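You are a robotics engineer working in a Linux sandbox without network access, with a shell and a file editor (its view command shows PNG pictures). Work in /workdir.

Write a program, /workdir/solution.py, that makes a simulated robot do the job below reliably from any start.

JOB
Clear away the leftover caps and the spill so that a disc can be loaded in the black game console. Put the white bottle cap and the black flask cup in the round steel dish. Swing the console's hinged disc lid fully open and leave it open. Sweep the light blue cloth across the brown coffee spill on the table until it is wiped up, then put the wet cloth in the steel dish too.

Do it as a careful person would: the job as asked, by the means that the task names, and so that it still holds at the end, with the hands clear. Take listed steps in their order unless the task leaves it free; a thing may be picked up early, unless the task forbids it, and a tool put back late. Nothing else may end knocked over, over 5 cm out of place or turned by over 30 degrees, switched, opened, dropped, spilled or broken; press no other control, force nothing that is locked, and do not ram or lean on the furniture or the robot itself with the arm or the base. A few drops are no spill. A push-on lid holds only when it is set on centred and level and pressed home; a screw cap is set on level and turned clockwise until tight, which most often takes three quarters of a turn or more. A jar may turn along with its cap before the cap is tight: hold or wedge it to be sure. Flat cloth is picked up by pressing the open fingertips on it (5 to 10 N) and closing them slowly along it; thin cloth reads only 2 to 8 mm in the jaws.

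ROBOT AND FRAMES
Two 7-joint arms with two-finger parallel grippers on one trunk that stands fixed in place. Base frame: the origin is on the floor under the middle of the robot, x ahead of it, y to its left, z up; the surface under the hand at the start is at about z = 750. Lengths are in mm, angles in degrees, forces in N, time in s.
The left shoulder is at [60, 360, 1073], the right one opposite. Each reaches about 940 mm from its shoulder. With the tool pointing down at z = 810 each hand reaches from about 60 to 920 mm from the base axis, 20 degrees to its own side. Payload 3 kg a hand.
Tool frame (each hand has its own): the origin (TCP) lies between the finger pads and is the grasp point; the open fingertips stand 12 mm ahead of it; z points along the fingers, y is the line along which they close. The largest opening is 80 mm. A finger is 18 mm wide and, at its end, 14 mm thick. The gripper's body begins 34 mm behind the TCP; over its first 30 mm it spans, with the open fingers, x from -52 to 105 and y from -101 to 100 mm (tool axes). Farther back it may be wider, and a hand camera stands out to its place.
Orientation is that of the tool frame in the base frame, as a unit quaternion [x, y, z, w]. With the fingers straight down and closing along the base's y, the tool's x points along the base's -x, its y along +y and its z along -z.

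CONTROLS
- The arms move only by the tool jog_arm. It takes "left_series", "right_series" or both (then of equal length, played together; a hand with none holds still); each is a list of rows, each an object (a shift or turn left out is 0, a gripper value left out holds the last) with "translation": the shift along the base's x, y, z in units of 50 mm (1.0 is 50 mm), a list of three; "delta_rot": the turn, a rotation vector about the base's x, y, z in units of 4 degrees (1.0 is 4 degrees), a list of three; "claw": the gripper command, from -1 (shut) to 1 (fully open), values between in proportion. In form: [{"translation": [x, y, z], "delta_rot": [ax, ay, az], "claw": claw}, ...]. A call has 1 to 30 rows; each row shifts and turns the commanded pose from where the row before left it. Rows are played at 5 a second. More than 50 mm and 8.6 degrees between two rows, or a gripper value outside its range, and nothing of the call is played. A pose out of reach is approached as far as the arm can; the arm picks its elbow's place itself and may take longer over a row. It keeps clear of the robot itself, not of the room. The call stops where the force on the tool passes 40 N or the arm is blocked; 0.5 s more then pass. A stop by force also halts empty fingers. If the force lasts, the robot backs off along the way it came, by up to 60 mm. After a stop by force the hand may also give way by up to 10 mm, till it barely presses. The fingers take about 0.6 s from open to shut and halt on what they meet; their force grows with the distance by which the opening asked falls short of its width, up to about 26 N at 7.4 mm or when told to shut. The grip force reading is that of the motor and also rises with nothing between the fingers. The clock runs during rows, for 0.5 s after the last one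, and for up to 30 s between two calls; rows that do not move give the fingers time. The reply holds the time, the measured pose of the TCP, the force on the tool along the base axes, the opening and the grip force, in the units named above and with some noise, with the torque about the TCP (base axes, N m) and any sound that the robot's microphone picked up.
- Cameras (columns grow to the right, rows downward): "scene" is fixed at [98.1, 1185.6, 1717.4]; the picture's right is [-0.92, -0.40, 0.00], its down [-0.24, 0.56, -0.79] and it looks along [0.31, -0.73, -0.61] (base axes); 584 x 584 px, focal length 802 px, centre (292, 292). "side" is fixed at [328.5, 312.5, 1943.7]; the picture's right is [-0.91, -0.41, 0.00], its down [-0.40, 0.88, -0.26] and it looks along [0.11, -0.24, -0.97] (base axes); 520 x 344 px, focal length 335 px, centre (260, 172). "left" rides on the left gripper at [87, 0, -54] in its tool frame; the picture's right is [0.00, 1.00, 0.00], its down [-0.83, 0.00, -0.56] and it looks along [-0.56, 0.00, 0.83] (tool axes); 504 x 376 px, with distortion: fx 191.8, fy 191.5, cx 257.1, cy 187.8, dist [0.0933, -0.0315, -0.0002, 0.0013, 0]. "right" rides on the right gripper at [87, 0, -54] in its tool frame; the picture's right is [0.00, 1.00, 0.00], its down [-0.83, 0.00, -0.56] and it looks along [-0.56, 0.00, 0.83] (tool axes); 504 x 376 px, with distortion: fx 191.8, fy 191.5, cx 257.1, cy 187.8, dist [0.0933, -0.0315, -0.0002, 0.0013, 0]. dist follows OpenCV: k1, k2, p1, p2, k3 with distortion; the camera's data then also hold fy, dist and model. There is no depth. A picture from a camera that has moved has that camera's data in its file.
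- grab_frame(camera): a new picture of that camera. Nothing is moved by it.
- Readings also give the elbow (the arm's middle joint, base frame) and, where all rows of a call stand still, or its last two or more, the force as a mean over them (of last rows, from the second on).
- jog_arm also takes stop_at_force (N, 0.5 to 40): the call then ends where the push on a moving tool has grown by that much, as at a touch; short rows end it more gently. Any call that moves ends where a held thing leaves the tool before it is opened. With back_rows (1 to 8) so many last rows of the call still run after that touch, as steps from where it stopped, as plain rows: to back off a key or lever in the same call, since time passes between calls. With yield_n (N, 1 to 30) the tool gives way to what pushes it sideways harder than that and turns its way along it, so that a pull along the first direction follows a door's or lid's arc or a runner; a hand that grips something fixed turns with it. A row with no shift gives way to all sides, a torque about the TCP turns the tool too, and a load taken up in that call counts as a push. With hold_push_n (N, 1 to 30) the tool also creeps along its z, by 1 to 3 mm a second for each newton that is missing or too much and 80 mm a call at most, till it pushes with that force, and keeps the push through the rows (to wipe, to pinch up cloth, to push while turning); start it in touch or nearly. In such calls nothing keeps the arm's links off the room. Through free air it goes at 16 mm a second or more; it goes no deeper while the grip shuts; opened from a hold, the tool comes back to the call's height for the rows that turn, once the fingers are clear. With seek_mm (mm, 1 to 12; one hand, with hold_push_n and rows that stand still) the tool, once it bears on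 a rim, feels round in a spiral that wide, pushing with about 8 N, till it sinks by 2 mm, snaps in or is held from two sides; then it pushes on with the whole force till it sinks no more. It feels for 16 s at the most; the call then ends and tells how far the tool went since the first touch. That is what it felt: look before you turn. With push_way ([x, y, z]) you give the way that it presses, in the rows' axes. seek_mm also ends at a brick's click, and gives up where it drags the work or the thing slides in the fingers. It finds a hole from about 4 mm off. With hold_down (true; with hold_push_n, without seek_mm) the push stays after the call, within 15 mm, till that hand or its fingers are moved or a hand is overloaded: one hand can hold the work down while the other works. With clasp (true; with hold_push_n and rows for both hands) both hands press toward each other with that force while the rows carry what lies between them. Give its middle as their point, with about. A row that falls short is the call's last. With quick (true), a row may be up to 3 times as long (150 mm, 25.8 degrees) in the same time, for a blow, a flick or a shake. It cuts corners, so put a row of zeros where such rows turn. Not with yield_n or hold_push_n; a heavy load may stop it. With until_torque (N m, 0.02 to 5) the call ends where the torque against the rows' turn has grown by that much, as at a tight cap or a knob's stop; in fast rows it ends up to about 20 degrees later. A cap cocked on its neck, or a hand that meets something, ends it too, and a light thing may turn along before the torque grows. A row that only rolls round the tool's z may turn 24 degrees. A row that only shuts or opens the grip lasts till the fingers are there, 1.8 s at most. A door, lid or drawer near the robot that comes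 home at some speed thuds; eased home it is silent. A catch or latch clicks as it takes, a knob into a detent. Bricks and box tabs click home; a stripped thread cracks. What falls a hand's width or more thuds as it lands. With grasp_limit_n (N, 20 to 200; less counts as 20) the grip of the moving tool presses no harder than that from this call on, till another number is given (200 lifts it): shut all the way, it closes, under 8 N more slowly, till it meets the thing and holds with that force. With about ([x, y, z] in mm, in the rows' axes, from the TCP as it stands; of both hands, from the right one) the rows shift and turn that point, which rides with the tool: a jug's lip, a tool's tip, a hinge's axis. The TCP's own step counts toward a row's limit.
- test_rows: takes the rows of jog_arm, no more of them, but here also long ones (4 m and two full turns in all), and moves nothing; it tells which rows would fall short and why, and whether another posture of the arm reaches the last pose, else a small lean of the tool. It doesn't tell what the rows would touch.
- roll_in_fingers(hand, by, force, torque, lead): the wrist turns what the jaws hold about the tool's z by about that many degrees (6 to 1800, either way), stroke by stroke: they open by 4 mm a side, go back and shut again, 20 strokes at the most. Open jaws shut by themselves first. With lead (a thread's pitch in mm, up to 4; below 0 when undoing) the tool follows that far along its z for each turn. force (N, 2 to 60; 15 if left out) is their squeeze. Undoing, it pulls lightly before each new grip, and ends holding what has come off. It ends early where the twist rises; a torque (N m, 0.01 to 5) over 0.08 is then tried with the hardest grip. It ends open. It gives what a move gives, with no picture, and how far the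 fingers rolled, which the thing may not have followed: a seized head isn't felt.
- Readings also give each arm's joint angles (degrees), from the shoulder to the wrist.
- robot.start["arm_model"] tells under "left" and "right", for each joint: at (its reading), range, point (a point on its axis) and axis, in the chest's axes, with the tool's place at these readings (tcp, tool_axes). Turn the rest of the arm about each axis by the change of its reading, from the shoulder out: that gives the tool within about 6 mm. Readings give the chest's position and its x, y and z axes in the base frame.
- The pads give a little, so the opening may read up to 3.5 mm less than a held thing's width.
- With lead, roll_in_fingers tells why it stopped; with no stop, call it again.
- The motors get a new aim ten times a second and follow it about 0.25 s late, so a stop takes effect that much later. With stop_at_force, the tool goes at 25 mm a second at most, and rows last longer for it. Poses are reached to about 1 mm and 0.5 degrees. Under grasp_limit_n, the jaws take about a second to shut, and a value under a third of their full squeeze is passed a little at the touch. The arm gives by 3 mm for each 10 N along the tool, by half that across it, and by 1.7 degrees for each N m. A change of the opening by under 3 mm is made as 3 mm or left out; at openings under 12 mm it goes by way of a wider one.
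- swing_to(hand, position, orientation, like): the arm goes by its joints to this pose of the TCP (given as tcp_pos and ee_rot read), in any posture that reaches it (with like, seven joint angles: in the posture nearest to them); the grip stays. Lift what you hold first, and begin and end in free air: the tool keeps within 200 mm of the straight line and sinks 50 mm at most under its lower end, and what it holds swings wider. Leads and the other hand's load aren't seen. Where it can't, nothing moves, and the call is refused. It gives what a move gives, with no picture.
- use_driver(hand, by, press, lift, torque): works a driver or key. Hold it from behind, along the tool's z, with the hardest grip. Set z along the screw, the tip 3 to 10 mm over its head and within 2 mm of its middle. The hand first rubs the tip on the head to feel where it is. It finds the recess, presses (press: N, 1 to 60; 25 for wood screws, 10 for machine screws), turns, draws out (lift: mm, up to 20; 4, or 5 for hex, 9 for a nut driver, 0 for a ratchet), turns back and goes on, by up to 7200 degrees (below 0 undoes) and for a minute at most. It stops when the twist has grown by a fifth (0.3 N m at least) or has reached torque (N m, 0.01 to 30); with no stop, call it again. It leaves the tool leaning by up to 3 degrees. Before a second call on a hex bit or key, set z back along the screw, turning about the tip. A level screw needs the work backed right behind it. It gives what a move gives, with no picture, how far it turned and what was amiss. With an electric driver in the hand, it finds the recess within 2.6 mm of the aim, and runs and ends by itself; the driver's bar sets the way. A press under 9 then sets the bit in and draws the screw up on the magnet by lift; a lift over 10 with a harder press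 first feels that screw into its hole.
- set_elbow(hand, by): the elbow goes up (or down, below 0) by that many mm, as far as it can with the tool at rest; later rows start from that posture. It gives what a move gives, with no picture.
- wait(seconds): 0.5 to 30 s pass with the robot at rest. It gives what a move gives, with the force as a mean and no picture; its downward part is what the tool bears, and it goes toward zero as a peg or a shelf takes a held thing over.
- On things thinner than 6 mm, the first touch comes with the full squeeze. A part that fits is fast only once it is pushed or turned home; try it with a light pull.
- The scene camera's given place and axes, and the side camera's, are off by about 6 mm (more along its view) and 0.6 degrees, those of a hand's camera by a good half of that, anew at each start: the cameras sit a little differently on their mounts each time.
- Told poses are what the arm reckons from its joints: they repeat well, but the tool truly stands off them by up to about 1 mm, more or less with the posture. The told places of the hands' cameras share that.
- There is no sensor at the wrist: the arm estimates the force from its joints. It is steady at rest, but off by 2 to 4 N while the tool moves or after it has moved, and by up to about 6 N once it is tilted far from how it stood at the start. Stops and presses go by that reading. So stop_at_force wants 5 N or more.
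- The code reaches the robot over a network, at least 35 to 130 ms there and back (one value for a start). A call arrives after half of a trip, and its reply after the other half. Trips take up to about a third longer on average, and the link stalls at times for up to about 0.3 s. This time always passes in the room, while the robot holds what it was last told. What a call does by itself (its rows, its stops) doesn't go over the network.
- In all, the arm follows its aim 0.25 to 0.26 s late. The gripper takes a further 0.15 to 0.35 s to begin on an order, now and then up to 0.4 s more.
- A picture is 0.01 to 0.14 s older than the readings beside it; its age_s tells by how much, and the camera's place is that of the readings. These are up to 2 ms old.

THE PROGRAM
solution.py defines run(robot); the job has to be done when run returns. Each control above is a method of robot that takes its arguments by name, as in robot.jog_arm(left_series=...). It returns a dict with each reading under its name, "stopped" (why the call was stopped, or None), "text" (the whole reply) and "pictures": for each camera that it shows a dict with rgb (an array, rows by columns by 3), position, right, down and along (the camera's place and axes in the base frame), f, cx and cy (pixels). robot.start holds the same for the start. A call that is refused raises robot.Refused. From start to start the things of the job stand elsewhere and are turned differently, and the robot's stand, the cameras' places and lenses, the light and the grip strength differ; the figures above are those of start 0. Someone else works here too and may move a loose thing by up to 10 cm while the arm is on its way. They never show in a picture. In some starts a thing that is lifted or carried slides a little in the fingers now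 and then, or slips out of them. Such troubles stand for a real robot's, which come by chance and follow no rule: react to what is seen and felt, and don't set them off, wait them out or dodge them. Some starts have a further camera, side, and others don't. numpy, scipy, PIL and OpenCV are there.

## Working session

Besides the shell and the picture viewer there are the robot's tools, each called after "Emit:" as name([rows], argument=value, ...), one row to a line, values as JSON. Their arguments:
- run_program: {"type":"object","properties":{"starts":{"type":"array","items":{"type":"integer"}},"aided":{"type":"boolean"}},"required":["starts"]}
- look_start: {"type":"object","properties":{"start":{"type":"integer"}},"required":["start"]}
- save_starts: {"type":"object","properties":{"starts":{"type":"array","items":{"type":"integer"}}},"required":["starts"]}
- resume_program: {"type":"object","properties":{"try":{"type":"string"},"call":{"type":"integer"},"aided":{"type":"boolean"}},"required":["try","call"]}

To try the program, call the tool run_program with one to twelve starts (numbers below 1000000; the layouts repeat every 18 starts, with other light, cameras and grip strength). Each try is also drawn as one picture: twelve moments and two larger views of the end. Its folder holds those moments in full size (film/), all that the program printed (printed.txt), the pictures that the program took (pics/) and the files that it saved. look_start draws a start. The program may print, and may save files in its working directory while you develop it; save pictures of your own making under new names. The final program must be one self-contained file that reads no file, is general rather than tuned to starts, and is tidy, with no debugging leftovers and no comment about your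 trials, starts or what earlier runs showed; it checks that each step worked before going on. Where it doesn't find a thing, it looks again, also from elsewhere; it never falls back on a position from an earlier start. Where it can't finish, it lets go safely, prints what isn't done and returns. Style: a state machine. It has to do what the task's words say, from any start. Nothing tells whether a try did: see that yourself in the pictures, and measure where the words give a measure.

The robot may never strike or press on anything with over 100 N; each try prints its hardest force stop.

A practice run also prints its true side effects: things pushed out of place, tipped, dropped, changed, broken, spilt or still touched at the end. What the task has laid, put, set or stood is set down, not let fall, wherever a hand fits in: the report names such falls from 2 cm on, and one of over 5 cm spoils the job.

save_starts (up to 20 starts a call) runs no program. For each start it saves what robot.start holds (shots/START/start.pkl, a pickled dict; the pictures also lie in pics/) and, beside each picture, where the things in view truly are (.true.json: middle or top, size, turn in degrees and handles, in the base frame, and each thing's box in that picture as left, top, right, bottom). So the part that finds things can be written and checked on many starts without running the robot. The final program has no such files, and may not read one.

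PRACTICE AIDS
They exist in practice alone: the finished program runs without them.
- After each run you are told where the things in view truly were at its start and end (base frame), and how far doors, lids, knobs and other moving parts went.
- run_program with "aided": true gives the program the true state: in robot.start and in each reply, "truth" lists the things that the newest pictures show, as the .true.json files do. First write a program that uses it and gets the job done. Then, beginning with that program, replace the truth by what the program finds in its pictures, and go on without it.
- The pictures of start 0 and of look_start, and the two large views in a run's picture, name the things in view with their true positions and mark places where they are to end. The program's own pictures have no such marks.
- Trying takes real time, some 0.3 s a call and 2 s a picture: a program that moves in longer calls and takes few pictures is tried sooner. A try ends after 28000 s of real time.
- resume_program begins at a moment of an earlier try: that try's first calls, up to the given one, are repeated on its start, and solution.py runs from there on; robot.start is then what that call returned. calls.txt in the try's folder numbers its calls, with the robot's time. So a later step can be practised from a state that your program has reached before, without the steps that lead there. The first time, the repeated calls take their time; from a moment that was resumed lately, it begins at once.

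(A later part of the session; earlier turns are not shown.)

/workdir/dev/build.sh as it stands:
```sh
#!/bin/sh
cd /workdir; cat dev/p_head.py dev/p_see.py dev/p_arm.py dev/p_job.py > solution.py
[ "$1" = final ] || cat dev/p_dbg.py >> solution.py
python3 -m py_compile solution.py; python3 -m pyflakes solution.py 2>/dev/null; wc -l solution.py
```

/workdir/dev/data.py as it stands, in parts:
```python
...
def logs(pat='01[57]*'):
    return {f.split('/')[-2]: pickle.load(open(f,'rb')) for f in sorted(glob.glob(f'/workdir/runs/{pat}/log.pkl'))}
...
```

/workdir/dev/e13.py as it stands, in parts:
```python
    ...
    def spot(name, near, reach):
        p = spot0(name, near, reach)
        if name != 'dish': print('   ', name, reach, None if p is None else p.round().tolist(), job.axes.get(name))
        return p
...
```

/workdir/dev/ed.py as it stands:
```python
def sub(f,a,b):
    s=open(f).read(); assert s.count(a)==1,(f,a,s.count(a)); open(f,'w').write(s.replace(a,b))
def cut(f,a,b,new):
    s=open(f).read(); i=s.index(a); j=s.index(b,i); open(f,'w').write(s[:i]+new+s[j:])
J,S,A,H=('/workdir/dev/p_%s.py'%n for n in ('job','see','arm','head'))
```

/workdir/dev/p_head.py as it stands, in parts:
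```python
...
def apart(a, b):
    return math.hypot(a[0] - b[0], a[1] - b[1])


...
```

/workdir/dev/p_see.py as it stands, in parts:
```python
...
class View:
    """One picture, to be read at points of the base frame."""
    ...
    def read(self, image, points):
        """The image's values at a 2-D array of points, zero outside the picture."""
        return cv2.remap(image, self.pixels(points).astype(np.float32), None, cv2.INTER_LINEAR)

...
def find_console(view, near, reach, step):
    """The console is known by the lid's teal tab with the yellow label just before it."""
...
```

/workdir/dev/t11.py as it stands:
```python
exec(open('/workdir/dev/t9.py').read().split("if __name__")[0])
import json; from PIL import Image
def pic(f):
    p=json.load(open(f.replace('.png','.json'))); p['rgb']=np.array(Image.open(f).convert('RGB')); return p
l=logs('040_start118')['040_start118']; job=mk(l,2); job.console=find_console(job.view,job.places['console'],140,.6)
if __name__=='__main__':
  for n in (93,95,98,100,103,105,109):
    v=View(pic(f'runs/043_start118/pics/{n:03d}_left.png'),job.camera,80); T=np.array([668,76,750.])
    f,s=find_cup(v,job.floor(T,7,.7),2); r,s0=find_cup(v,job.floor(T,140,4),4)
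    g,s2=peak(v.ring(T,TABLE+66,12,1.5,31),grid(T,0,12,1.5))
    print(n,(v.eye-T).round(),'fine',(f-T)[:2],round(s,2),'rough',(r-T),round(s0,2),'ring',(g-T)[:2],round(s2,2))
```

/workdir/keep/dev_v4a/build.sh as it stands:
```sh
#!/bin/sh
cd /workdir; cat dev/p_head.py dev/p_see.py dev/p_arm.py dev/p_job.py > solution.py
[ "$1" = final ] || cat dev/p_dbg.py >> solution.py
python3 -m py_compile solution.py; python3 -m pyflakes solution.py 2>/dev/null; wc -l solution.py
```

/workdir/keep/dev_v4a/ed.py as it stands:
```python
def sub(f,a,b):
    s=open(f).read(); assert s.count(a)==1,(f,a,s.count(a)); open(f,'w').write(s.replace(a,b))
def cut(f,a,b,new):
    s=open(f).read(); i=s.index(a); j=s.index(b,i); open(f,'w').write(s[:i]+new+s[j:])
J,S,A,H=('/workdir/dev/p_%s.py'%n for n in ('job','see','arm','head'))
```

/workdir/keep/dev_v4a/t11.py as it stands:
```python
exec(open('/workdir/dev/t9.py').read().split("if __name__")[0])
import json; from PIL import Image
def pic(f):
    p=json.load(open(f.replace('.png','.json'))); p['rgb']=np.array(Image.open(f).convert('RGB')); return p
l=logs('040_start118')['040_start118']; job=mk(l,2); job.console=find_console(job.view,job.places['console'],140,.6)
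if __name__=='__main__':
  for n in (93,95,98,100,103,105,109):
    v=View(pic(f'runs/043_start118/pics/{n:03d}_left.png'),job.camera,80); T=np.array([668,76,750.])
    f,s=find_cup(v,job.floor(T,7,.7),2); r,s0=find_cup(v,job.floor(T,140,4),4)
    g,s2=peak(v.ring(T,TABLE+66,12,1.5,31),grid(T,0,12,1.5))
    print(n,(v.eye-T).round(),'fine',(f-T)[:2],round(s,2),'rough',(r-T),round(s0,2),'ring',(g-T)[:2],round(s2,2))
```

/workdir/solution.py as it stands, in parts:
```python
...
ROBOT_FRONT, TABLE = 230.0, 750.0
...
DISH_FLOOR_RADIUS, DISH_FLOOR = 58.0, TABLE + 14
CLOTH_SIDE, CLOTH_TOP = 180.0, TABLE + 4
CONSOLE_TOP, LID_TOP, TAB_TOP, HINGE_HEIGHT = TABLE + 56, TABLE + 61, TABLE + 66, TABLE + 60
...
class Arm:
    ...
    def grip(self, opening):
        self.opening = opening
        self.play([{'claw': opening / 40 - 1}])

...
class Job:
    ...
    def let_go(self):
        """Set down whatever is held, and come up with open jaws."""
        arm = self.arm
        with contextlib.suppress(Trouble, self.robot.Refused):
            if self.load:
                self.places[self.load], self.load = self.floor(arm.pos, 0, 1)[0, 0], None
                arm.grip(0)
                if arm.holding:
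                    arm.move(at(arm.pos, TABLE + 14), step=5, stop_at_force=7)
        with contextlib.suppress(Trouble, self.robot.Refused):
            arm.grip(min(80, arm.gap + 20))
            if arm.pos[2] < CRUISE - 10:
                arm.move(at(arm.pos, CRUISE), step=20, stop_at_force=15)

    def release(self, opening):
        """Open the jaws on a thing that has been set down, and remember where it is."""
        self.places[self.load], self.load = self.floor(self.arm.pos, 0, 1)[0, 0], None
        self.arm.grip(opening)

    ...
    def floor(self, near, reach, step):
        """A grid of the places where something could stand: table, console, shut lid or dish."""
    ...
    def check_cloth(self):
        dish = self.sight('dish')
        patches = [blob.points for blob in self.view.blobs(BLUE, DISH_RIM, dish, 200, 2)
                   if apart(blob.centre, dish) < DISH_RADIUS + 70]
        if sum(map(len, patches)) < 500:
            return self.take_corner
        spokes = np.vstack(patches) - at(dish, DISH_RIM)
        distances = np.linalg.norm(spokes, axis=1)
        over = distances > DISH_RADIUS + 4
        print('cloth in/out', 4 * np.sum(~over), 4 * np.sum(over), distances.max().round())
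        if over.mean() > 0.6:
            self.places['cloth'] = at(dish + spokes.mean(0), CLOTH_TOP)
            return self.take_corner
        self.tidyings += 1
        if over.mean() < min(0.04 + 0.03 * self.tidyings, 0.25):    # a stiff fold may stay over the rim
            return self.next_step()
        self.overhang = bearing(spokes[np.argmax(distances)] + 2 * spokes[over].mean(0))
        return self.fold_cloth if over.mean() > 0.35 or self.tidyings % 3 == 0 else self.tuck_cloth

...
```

```bash
cd /workdir; cp dev/p_*.py keep/; cat > dev/t32.py <<'EOF'
exec(open('/workdir/dev/t21.py').read().split("if __name__")[0])
n=0
for k,l in {**logs('058*'),**logs('062*'),**logs('040*')}.items():
    e=[e for e in l if e['found'].get('console') is not None][1]
    for i,x in enumerate(l):
        for name in ('cup','cap'):
            if name not in x['found']: continue
            job=mk(l,i); job.console=find_console(View(e['pic'],job.camera,e['gap']),e['found']['console'],140,.6)
            if x['found'].get('dish') is not None: job.places['dish']=x['found']['dish']
            t=x['tag']; near,reach=x['places'][name],140
            if 'still_there' in t: reach=20
            elif 'search' in t: near,reach=x['pos']+[70,0,0],360
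            elif t=='check_cup/sight': near,reach=job.places['dish'],40
            elif t=='put_cap/sight': near,reach=job.places['dish'],70
            elif name=='cup' and t=='take_cap/sight': near,reach=x['found']['cap'],160
            if near is None: continue
            p=job.spot(name,near,reach); o=x['found'][name]; n+=1
            if (p is None)!=(o is None) or (p is not None and (apart(p,o)>2 or job.axes[name] is not None)): print(k[-3:],i,t,name,o,p,job.axes.get(name))
print(n)
EOF
time python3 dev/t32.py
```

```text
116 3 take_cap/sight cup [822.5 220.4 811. ] [820.8 219.2 811. ] None
116 8 take_cup/still_there cup [820.3 220.5 811. ] [822.9 221.3 811. ] None
117 3 take_cap/sight cup [823.8 268.  811. ] [821.1 266.6 811. ] None
118 3 take_cap/sight cup [871.4 168.7 811. ] [868.7 167.3 811. ] None
118 8 take_cup/still_there cup [868.3 168.9 811. ] [870.8 169.2 811. ] None
119 5 take_cap/sight cap None [ 393.6 -107.5  764. ] None
119 11 take_cup/sight cup [822.8 219.1 811. ] [818.6 218.3 811. ] None
119 12 take_cup/still_there cup [816.9 220.2 811. ] [819.6 220.2 811. ] None
120 3 take_cap/sight cup [819.4 220.1 811. ] [821.9 220.2 811. ] None
120 8 take_cup/still_there cup [818.5 220.1 811. ] [821.2 220.2 811. ] None
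130 8 take_cup/sight cup [823.3 169.7 811. ] [820.5 170.  811. ] None
130 9 take_cup/still_there cup [818.7 170.3 811. ] [820.7 169.7 811. ] None
200
real	1m48.636s
user	1m48.912s
sys	0m1.578s
```

```bash
cd /workdir; python3 - <<'EOF'
exec(open('/workdir/dev/ed.py').read())
sub(J,"        print('cloth in/out', 4 * np.sum(~over), 4 * np.sum(over), distances.max().round())\n","")
sub(J,"""                self.places[self.load], self.load = self.floor(arm.pos, 0, 1)[0, 0], None
                arm.grip(0)""","""                self.unload()
                arm.grip(0)""")
sub(J,'''    def release(self, opening):
        """Open the jaws on a thing that has been set down, and remember where it is."""
        self.places[self.load], self.load = self.floor(self.arm.pos, 0, 1)[0, 0], None
''','''    def unload(self):
        """From now on the load is to be looked for under the hand."""
        self.places[self.load], self.load = self.floor(self.arm.pos, 0, 1)[0, 0], None

    def release(self, opening):
        self.unload()
''')
sub(H,"CLOTH_SIDE, CLOTH_TOP = 180.0, TABLE + 4","CLOTH_TOP = TABLE + 4")
EOF
dev/build.sh final; awk 'length>120 {print NR": "length}' solution.py; python3 - <<'EOF'
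import ast,re
s=open('/workdir/solution.py').read(); t=ast.parse(s)
names=[n.name for n in ast.walk(t) if isinstance(n,(ast.FunctionDef,ast.ClassDef))]+[x.id for n in t.body if isinstance(n,ast.Assign) for x in ast.walk(n.targets[0]) if isinstance(x,ast.Name)]+['contextlib','itertools','math','Counter','namedtuple','minimize','ndimage']
print('unused',[n for n in names if len(re.findall(r'\b'+n+r'\b',s))<2])
EOF
sed -n '/^class Job/,/# The lid/p' solution.py
```

```text
1062 solution.py
75: 132
289: 123
unused []
class Job:
    """A state machine: each state does one step, checks it and returns the state to go on with."""

    def __init__(self, robot):
        self.robot, self.arm, self.camera = robot, Arm(robot, 'left'), Camera()
        self.view = self.console = self.cloth = None
        self.places = {}                # where each thing was last seen
        self.axes = {}                  # the heading of its axis, if it lay on its side
        self.doubted = None             # a place that the last look before a grasp did not confirm
        self.blocked = []               # headings at which the hand met something in this step
        self.load = None                # what the hand carries
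        self.grasp_tilt = 0.0
        self.lid = 0.0                  # the lid's angle
        self.free_side = 0.0            # heading from the cup in the dish to the room left beside it
        self.overhang = 0.0             # heading from the dish to where the cloth hangs over its rim
        self.tidyings = 0
        self.visits = Counter()
        self.todo = {'park the right hand and look round': self.prepare,
                     'put the bottle cap in the dish': self.take_cap,
                     'put the flask cup in the dish': self.check_cup,
                     'open the disc lid': self.check_lid,
                     'wipe up the spill': self.take_cloth,
                     'put the cloth in the dish': self.check_cloth}

    def run(self):
        state = self.prepare
        while state and self.visits[state] < TRIES:
            self.visits[state] += 1
            try:
                self.untwist()
                state = state()
            except Exception as trouble:
                print(f'{state.__name__}: {trouble}')
                self.let_go()
                state = self.current_step()
        self.let_go()
        self.withdraw()
        print('Not done: ' + '; '.join(self.todo) if self.todo else 'All done.')

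    def current_step(self):
        return next(iter(self.todo.values()), None)

    def next_step(self):
        del self.todo[next(iter(self.todo))]
        self.blocked = []
        return self.current_step()

    def let_go(self):
        """Set down whatever is held, and come up with open jaws."""
        arm = self.arm
        with contextlib.suppress(Trouble, self.robot.Refused):
            if self.load:
                self.unload()
                arm.grip(0)
                if arm.holding:
                    arm.move(at(arm.pos, TABLE + 14), step=5, stop_at_force=7)
        with contextlib.suppress(Trouble, self.robot.Refused):
            arm.grip(min(80, arm.gap + 20))
            if arm.pos[2] < CRUISE - 10:
                arm.move(at(arm.pos, CRUISE), step=20, stop_at_force=15)

    def unload(self):
        """From now on the load is to be looked for under the hand."""
        self.places[self.load], self.load = self.floor(self.arm.pos, 0, 1)[0, 0], None

    def release(self, opening):
        self.unload()
        self.arm.grip(opening)

    def withdraw(self):
        with contextlib.suppress(Trouble, self.robot.Refused):
            self.go_to_lookout(LOOKOUTS[0])

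    def untwist(self):
        """Working close in twists the arm round its shoulder till it has no play; this is undone high up."""
        if abs(self.arm.joints[2]) > 70 and not self.load:
            self.withdraw()
            with contextlib.suppress(self.robot.Refused):
                self.arm.swing(LOOKOUTS[0][0], aim(*LOOKOUTS[0][1:]))

    # Looking

    def picture(self):
        return self.robot.grab_frame(camera='left')['pictures']['left']

    def look(self):
        self.view = View(self.picture(), self.camera, self.arm.gap)

    def go_to_lookout(self, lookout):
        self.arm.travel(np.array(lookout[0], float), aim(*lookout[1:]))

    def floor(self, near, reach, step):
        """A grid of the places where something could stand: table, console, shut lid or dish."""
        points = grid(near, TABLE, reach, step)
        if self.console:
            points[..., 2] = self.console.height(points)
        if 'dish' in self.places:
            inside = np.linalg.norm((points - self.places['dish'])[..., :2], axis=2) < DISH_FLOOR_RADIUS
            points[inside, 2] = DISH_FLOOR
        return points

    def in_dish(self, place):
        return apart(place, self.places['dish']) < DISH_FLOOR_RADIUS

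    def spot(self, name, near, reach):
        """Find a thing in the newest picture, within reach of a point; remember and return its place."""
        view, place, axis, coarse = self.view, None, None, 3.0 if reach > 40 else 1.5
        if name == 'console':
            console = find_console(view, near, reach, max(0.6, reach / 220))
            if console:
                self.console, place = console, console.tab
        elif name == 'dish':
            rough, _ = find_dish(view, near, reach, coarse)
            moved, unmoved = find_dish(view, rough, 9, 1.5), find_dish(view, near, 9, 1.5)
            fine, score = moved if moved[1] > unmoved[1] + 0.06 or apart(rough, near) < 12 else unmoved
            place = fine if score > (0.5 if reach > 200 else 0.26 if self.load else 0.34) else None
        elif name == 'cap':
            place, axis = self.spot_cap(self.floor(near, reach, coarse), reach > 200)
        elif name == 'cup':
            place, axis = self.spot_cup(self.floor(near, reach, coarse + 1), coarse + 1)
        elif name == 'cloth':
            self.cloth = find_cloth(view, near, reach + 100, 2.5)
            place = self.cloth and self.cloth.centre
        elif name == 'spill':
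            spill = find_spill(view, near, reach, 1.5, 30 if reach < 150 else 300)
            place = spill and spill.centre
        if place is not None:
            self.places[name], self.axes[name] = place, axis
        return place

    def spot_cap(self, feet, from_afar):
        """The cap's place and, on its side, its axis; the dish's gleams look much like a cap on its side."""
        rough, _ = find_cap(self.view, feet)
        place, score = find_cap(self.view, self.floor(rough, 6, 0.75))
        if score > (0.52 if self.in_dish(place) else 0.62):
            return place, None
        place, axis, score = find_lying(self.view, feet, CAP, (0.95, np.inf))
        return place if score > (0.83 if self.in_dish(place) else 0.66 if from_afar else 0.75) else None, axis

    def spot_cup(self, feet, step):
        """The cup's place and, on its side, its axis."""
        rough, _ = find_cup(self.view, feet, step)
        place, score = find_cup(self.view, self.floor(rough, 7, 0.7), 2.0)
        lying, axis, lying_score = find_lying(self.view, feet, CUP, (0, 0.75))
        if lying_score > max(0.8, score + 0.08):
            return lying, axis
        return place if score > (0.61 if self.in_dish(place) else 0.67) else None, None

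    def station(self, name):
        """The pose from which a thing is well seen: from above, aslant if it is far off, past what the hand holds."""
        place = self.places[name]
        if name == 'console':
            return self.console.point(26, 0, CRUISE - 10), aim(0, self.console.heading)
        if place[2] > DISH_RIM:
            return at(place - 80 * unit(0), CRUISE + 20), aim(-5)
        heading, far = bearing(place - SHOULDER), np.clip((apart(place, SHOULDER) - 640) / 120, 0, 1)
        if self.load:
            beside = place + (30 - 70 * far) * unit(heading) + 150 * unit(heading + 90)
            return at(beside, DISH_RIM + 60 + HANG['cloth']), aim(-6 + 12 * far, heading)
        above = at(place + (45 - 80 * far) * unit(heading), CRUISE - 10)
        return above, aim(-24 * (1 - far), heading if name == 'dish' else 0)

    def search(self, name, lookouts):
        """Use up lookouts until a thing shows from one of them."""
        while lookouts:
            self.go_to_lookout(lookouts.pop(0))
            self.look()
            if self.spot(name, self.arm.pos + 70 * unit(0), 360) is not None:
                return
        raise Trouble(f'the {name} is nowhere to be seen')

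    def sight(self, name, slack=30):
        """Look at a thing from close by; follow it if it has been moved, search if it is gone."""
        place, last_seen = self.places.get(name), self.places.get(name, LOOKOUTS[1][0])
        lookouts = sorted(LOOKOUTS, key=lambda lookout: apart(lookout[0], last_seen))
        for _ in range(8):
            if place is None:
                self.search(name, lookouts)
            expected = self.places[name]
            self.arm.travel(*self.station(name))
            self.look()
            if name in ('cap', 'cup') and apart(expected, self.places['dish']) < 2 * DISH_RADIUS:
                self.spot('dish', self.places['dish'], 100)
            place = self.spot(name, expected, 140)
            if place is not None and apart(place, expected) < slack:
                return place
        raise Trouble(f'the {name} is not where it seemed to be')

    def still_there(self, name, slack):
        expected = self.places[name]
        self.look()
        place = self.spot(name, expected, 20)
        return place is not None and apart(place, expected) < slack

    def ready_to_grasp(self, name):
        """A last look; a thing that does not show from so near is trusted when sighted twice in one place."""
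        expected, doubted = self.places[name], self.doubted
        sure = self.still_there(name, 10)
        self.doubted = None if sure else expected
        if not sure:
            self.places[name] = expected
        return sure or (doubted is not None and apart(doubted, expected) < 5)

    # Getting ready

    def prepare(self):
        right = Arm(self.robot, 'right')
        right.follow([(at(right.pos, 1050), right.rot), (np.array([330.0, -560.0, 1040.0]), aim(0, -35))])
        for lookout in LOOKOUTS:
            self.go_to_lookout(lookout)
            picture = self.picture()
            if self.camera.calibrate(picture):
                break
        self.view = View(picture, self.camera, self.arm.gap)
        for name in ('console', 'dish', 'cloth', 'spill'):
            self.spot(name, self.arm.pos + 70 * unit(0), 400)
        self.sight('dish')
        self.sight('console')
        self.places['cap'] = self.places['cup'] = self.console.point(TAB_TO_HINGE / 2, 0, LID_TOP)
        return self.next_step()

    # The cap and the cup

    def take_cap(self):
        arm = self.arm
        cap = self.sight('cap', slack=90)
        if self.cap_stowed():
            return self.next_step()
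        self.spot('cup', cap, 160)
        cup, dish, opening = self.places['cup'], self.places['dish'], 44 if self.in_dish(cap) else 52
        grasp, straight = cap + 16 * UP, 0 if cap[2] > DISH_RIM else bearing(cap - SHOULDER) / 2

        def merit(choice):
            tilt, heading = choice
            hand = hand_outline(grasp, aim(tilt, heading), opening)
            room = min(6, room_beside_cup(cup, hand), room_beside_dish(dish, hand, self.in_dish(cap)))
            snags = np.any(hand[:, 2] < self.console.height(hand, 3)) + sum(abs(heading - h) < 35 for h in self.blocked)
            clutter = self.view.read(self.view.log, hand[None, :16]).std() if cap[2] < TABLE + 1 else 0
            askew = 0 if self.axes['cap'] is None else abs((heading - self.axes['cap'] + 45) % 90 - 45)
            awkward = 0.04 * askew + 0.05 * abs(tilt - 0.8 * lean_at(cap)) + 0.01 * abs(heading - straight)
            return room - 4 * snags - 8 * clutter - awkward

        choices = sorted(itertools.product((-12, 0, 12, 20, 28), range(-75, 76, 15)), key=merit, reverse=True)
        tilt, heading = next((c for c in choices[:12] if arm.reaches([(grasp, aim(*c))])), choices[0])
        rot = aim(tilt, heading)
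        back = rot.apply(-UP)
        arm.travel(grasp + 75 * back, rot, opening=opening)
        if not self.ready_to_grasp('cap'):
            return self.take_cap
        grasp = self.places['cap'] + 16 * UP
        arm.move(grasp + 30 * back, step=20, stop_at_force=12)
        arm.move(grasp, step=5, stop_at_force=8)
        if np.linalg.norm(arm.pos - grasp) > 6:
            self.blocked.append(heading)
            raise Trouble('the fingers met something above the cap')
        arm.grip(0)
        if not 13 < arm.gap < 35:
            raise Trouble('the cap is not in the fingers')
        self.load, self.grasp_tilt = 'cap', tilt
        in_the_way = cup[0] < grasp[0] + 30
        arm.move(arm.pos + (90 if in_the_way else 35) * back, step=20)
        return self.put_cap

    def carry_to_dish(self, height):
        """Bring the held thing low and level over the dish, and see that the dish is still there."""
        arm, dish = self.arm, self.places['dish']
        heading = bearing(dish - SHOULDER)
        if apart(arm.pos, dish) > 200:
            level = max(arm.pos[2], DISH_RIM + 25 + HANG[self.load])
            arm.follow([(at(arm.pos, level), arm.rot),
                        (at(dish + [50, 140, 0], level), aim(self.grasp_tilt, heading / 2))], step=30)
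        arm.follow([(at(arm.pos, max(arm.pos[2], height)), arm.rot),
                    (at(dish + 40 * unit(heading), height), aim(0, heading))], step=30)
        if not self.still_there('dish', 15):
            self.sight('dish')
        if not arm.holding:
            raise Trouble('the fingers are empty')
        return self.places['dish']

    def set_in_dish(self, spot, rot, expected):
        """Lower the held thing until it stands on the dish's floor; tell whether it does."""
        arm = self.arm
        hover = DISH_RIM + HANG[self.load] + 25
        detour = [(at(spot, arm.pos[2]), rot)] if apart(arm.pos, spot) > 100 else []
        arm.follow(detour + [(at(spot, hover), rot)], step=25)
        if not arm.move(at(spot, expected + 12), step=10, stop_at_force=9):
            arm.touch_down(expected - 7, expected)
        if arm.pos[2] > expected + 18:
            arm.rise(40)
            return False
        return True

    def put_cap(self):
        arm = self.arm
        dish = self.carry_to_dish(DISH_RIM + 70)
        heading = bearing(dish - SHOULDER) + 62
        if not self.set_in_dish(dish + 42 * unit(heading), aim(max(0, self.grasp_tilt - 12), heading), DISH_FLOOR + 19):
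            return self.put_cap
        self.release(arm.gap + 11)
        arm.rise(70)
        if self.spot('cap', self.sight('dish'), 70) is None or not self.cap_stowed():
            return self.take_cap
        return self.next_step()

    def cap_stowed(self):
        """Tell whether the cap lies in the dish and leaves room for the cup; choose the side that stays free."""
        cap, dish = self.places['cap'], self.places['dish']
        heading = bearing(dish - SHOULDER)

        def room(side):
            return min(apart(dish - CUP_OFFSET * unit(side), cap) - CUP_RADIUS - CAP_RADIUS, 5)

        self.free_side = max(heading + np.arange(-90, 91, 5), key=lambda side: room(side) - 0.01 * abs(side - heading))
        return self.in_dish(cap) and room(self.free_side) > 1

    def cup_place(self):
        return at(self.places['dish'] - CUP_OFFSET * unit(self.free_side), DISH_FLOOR)

    def check_cup(self):
        """The cup is to stand at its place in the dish; if it has fallen in on its side, it stays so."""
        if apart(self.places['cup'], self.places['dish']) > 2 * DISH_RADIUS:
            return self.take_cup
        dish = self.sight('dish')
        cup, heading = self.spot('cup', dish, 40), bearing(dish - SHOULDER)
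        if cup is not None and self.axes['cup'] is None:
            return self.next_step() if apart(cup, self.cup_place()) < 18 else self.take_cup
        cup = find_cup_in_dish(self.view, dish) if cup is None else cup
        if cup is None:
            return self.take_cup
        self.free_side = heading + np.clip(bearing(unit(bearing(dish - cup) - heading)), -75, 75)
        return self.next_step()

    def take_cup(self):
        """The open jaws slide round the cup: from the side where it stands, from above where it lies."""
        arm = self.arm
        cup, axis = self.sight('cup', slack=90), self.axes['cup']
        lean, straight = lean_at(cup), -5 if cup[2] > DISH_RIM else bearing(cup - SHOULDER) / 2
        over_rim = DISH_RIM + 19 - cup[2] if apart(cup, self.places['dish']) < 190 else 0
        if axis is None:
            height, headings, tilts = max(46, over_rim), (straight, straight - 30, straight - 60), (0, 7, 15, -lean)
        else:
            height, headings, tilts = 43, [straight + (axis - straight + 90) % 180 - 90], (-lean, 0, 15)

        def way_in(cup, tilt, heading):
            grasp = cup + height * UP
            before = grasp - 58 * unit(heading) if axis is None else grasp + 45 * UP
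            return [(before + 40 * UP, aim(min(30, tilt + lean), heading)), (before, aim(tilt, heading)),
                    (grasp, aim(tilt, heading))]

        choices = [(lean + tilt, heading) for heading in headings for tilt in tilts]
        tilt, heading = next((choice for choice in choices if arm.reaches(way_in(cup, *choice))), choices[0])
        arm.travel(*way_in(cup, tilt, heading)[0])
        if not self.ready_to_grasp('cup'):
            return self.take_cup
        _, before, grasp = way_in(self.places['cup'], tilt, heading)
        arm.follow([before], step=20)
        arm.follow([grasp], step=10, stop_at_force=12)
        if np.linalg.norm(arm.pos - grasp[0]) > 6:
            raise Trouble('the fingers met something before the cup')
        arm.grip(0)
        if not 62 < arm.gap < 78:
            raise Trouble('the cup is not in the fingers')
        self.load, self.grasp_tilt = 'cup', tilt
        arm.move(arm.pos + 25 * UP - 10 * unit(heading), step=15)
        return self.put_cup

    def put_cup(self):
        arm = self.arm
        heading = bearing(self.carry_to_dish(DISH_RIM + 85) - SHOULDER)
        if not self.set_in_dish(self.cup_place(), aim(self.grasp_tilt, heading), DISH_FLOOR + 47):
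            return self.put_cup
        self.release(80)
        arm.rise(60, step=15)
        return self.check_cup

    # The lid
```

```bash
cd /workdir && awk 'length>120{print FILENAME": "FNR": "$0}' dev/p_*.py solution.py; cat dev/build.sh; wc -l solution.py
```

```text
dev/p_dbg.py: 11:         log.append(dict(tag='/'.join(n for n in names[::-1] if n not in ('look', 'wrapped')), pic=p, gap=job.arm.gap, pos=job.arm.pos, quat=job.arm.rot.as_quat(), found={}, places=dict(job.places)))
dev/p_dbg.py: 15:         if (p is None and log[-1]['tag'] not in ('wipe', 'prepare')) or (p is not None and reach < 300 and apart(p, near) > 12 and name in ('dish', 'console')): print('  ', len(log) - 1, log[-1]['tag'], name, None if p is None else p.round().tolist())
dev/p_dbg.py: 24:         q = np.round(job.arm.joints[:3]).tolist(); trail.append('SWING%s' % q); swing0(*a); trail[-1] += str(np.round(job.arm.joints[:3]).tolist())
dev/p_dbg.py: 26:     for n in 'take_cap put_cap take_cup put_cup check_cup check_lid lift_lid push_lid take_cloth wipe take_corner put_cloth tuck_cloth fold_cloth'.split():
dev/p_dbg.py: 37:         print(len(trail), ' '.join(trail).replace('take_cap put_cap check_cup take_cup put_cup check_cup', 'CAPS').replace('check_lid lift_lid push_lid check_lid', 'LID').replace('take_cloth wipe take_corner put_cloth', 'CLOTH').replace('_cloth', ''), 'lid', round(job.lid, 1), 'pics', len(log), 'twist', twist)
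dev/p_see.py: 11:     PAD = np.array([(41.6, 25.5), (32.7, 25.7), (31.0, 31.3), (31.3, 35.7), (33.4, 40.5), (35.1, 46.2), (42.2, 46.4), (47.8, 37.7)])
dev/p_see.py: 225:     outline = centres + np.stack([radius * np.cos(angle), radius * np.sin(angle), length * level + 0 * angle], -1) @ turn.T
solution.py: 75:     PAD = np.array([(41.6, 25.5), (32.7, 25.7), (31.0, 31.3), (31.3, 35.7), (33.4, 40.5), (35.1, 46.2), (42.2, 46.4), (47.8, 37.7)])
solution.py: 289:     outline = centres + np.stack([radius * np.cos(angle), radius * np.sin(angle), length * level + 0 * angle], -1) @ turn.T
#!/bin/sh
cd /workdir; cat dev/p_head.py dev/p_see.py dev/p_arm.py dev/p_job.py > solution.py
[ "$1" = final ] || cat dev/p_dbg.py >> solution.py
python3 -m py_compile solution.py; python3 -m pyflakes solution.py 2>/dev/null; wc -l solution.py
1062 solution.py
```

```bash
cd /workdir && python3 - <<'E'
exec(open('/workdir/dev/ed.py').read())
sub(S,"""    PAD = np.array([(41.6, 25.5), (32.7, 25.7), (31.0, 31.3), (31.3, 35.7), (33.4, 40.5), (35.1, 46.2), (42.2, 46.4), (47.8, 37.7)])
""","""    PAD = np.array([(41.6, 25.5), (32.7, 25.7), (31.0, 31.3), (31.3, 35.7),
                    (33.4, 40.5), (35.1, 46.2), (42.2, 46.4), (47.8, 37.7)])
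""")
sub(S,"""    outline = centres + np.stack([radius * np.cos(angle), radius * np.sin(angle), length * level + 0 * angle], -1) @ turn.T
""","""    shell = np.stack([radius * np.cos(angle), radius * np.sin(angle), length * level + 0 * angle], -1)
    outline = centres + shell @ turn.T
""")
E
sed -n 215,240p dev/p_see.py; dev/build.sh final; awk 'length>120{print FILENAME": "FNR}' solution.py; cp solution.py keep/solution_v5_final.py
```

```text
    half = np.arccos(np.clip(overhang / (length * np.hypot(x, y) + 1), -1, 1))

    def end(parts, faces_away):
        return np.where(faces_away, half * parts, np.pi - (np.pi - half) * parts)

    # The outline runs round the base, up one side, round the top and down the other side.
    base, side, top = np.linspace(-0.9, 0.9, 9), np.linspace(0.1, 0.85, 7), np.linspace(0.92, -0.92, 13)
    angle = np.arctan2(y, x) + np.hstack([end(base, height > 0), 0 * side + half,
                                          end(top, height < length), 0 * side - half])
    level = np.r_[0 * base, side, 1 + 0 * top, side[::-1]]
    radius = base_radius + (top_radius - base_radius) * (level + 0.75 * (level == 1))
    shell = np.stack([radius * np.cos(angle), radius * np.sin(angle), length * level + 0 * angle], -1)
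    outline = centres + shell @ turn.T

    pixels = view.pixels(outline) @ [1, 1j]
    tangent = np.roll(pixels, 1, axis=1) - np.roll(pixels, -1, axis=1) + 1e-3
    image = cv2.GaussianBlur(view.log, (0, 0), blur)
    edges = edge_directions((np.gradient(image, axis=1) + 1j * np.gradient(image, axis=0)) * view.clear, 0.012)
    seen = view.read(edges.real.copy(), outline) + 1j * view.read(edges.imag.copy(), outline)
    along = -(seen / (tangent / np.abs(tangent)) ** 2).real
    return np.average(along, axis=1, weights=np.abs(tangent)).reshape(bases.shape[:-1])


def find_cup(view, feet, step):
    """The standing cup is known by its outline; on the table it is also darker than what lies round it."""
    tone = view.tone(feet + 0.5 * CUP_HEIGHT * UP, CUP_RADIUS)
1064 solution.py
```

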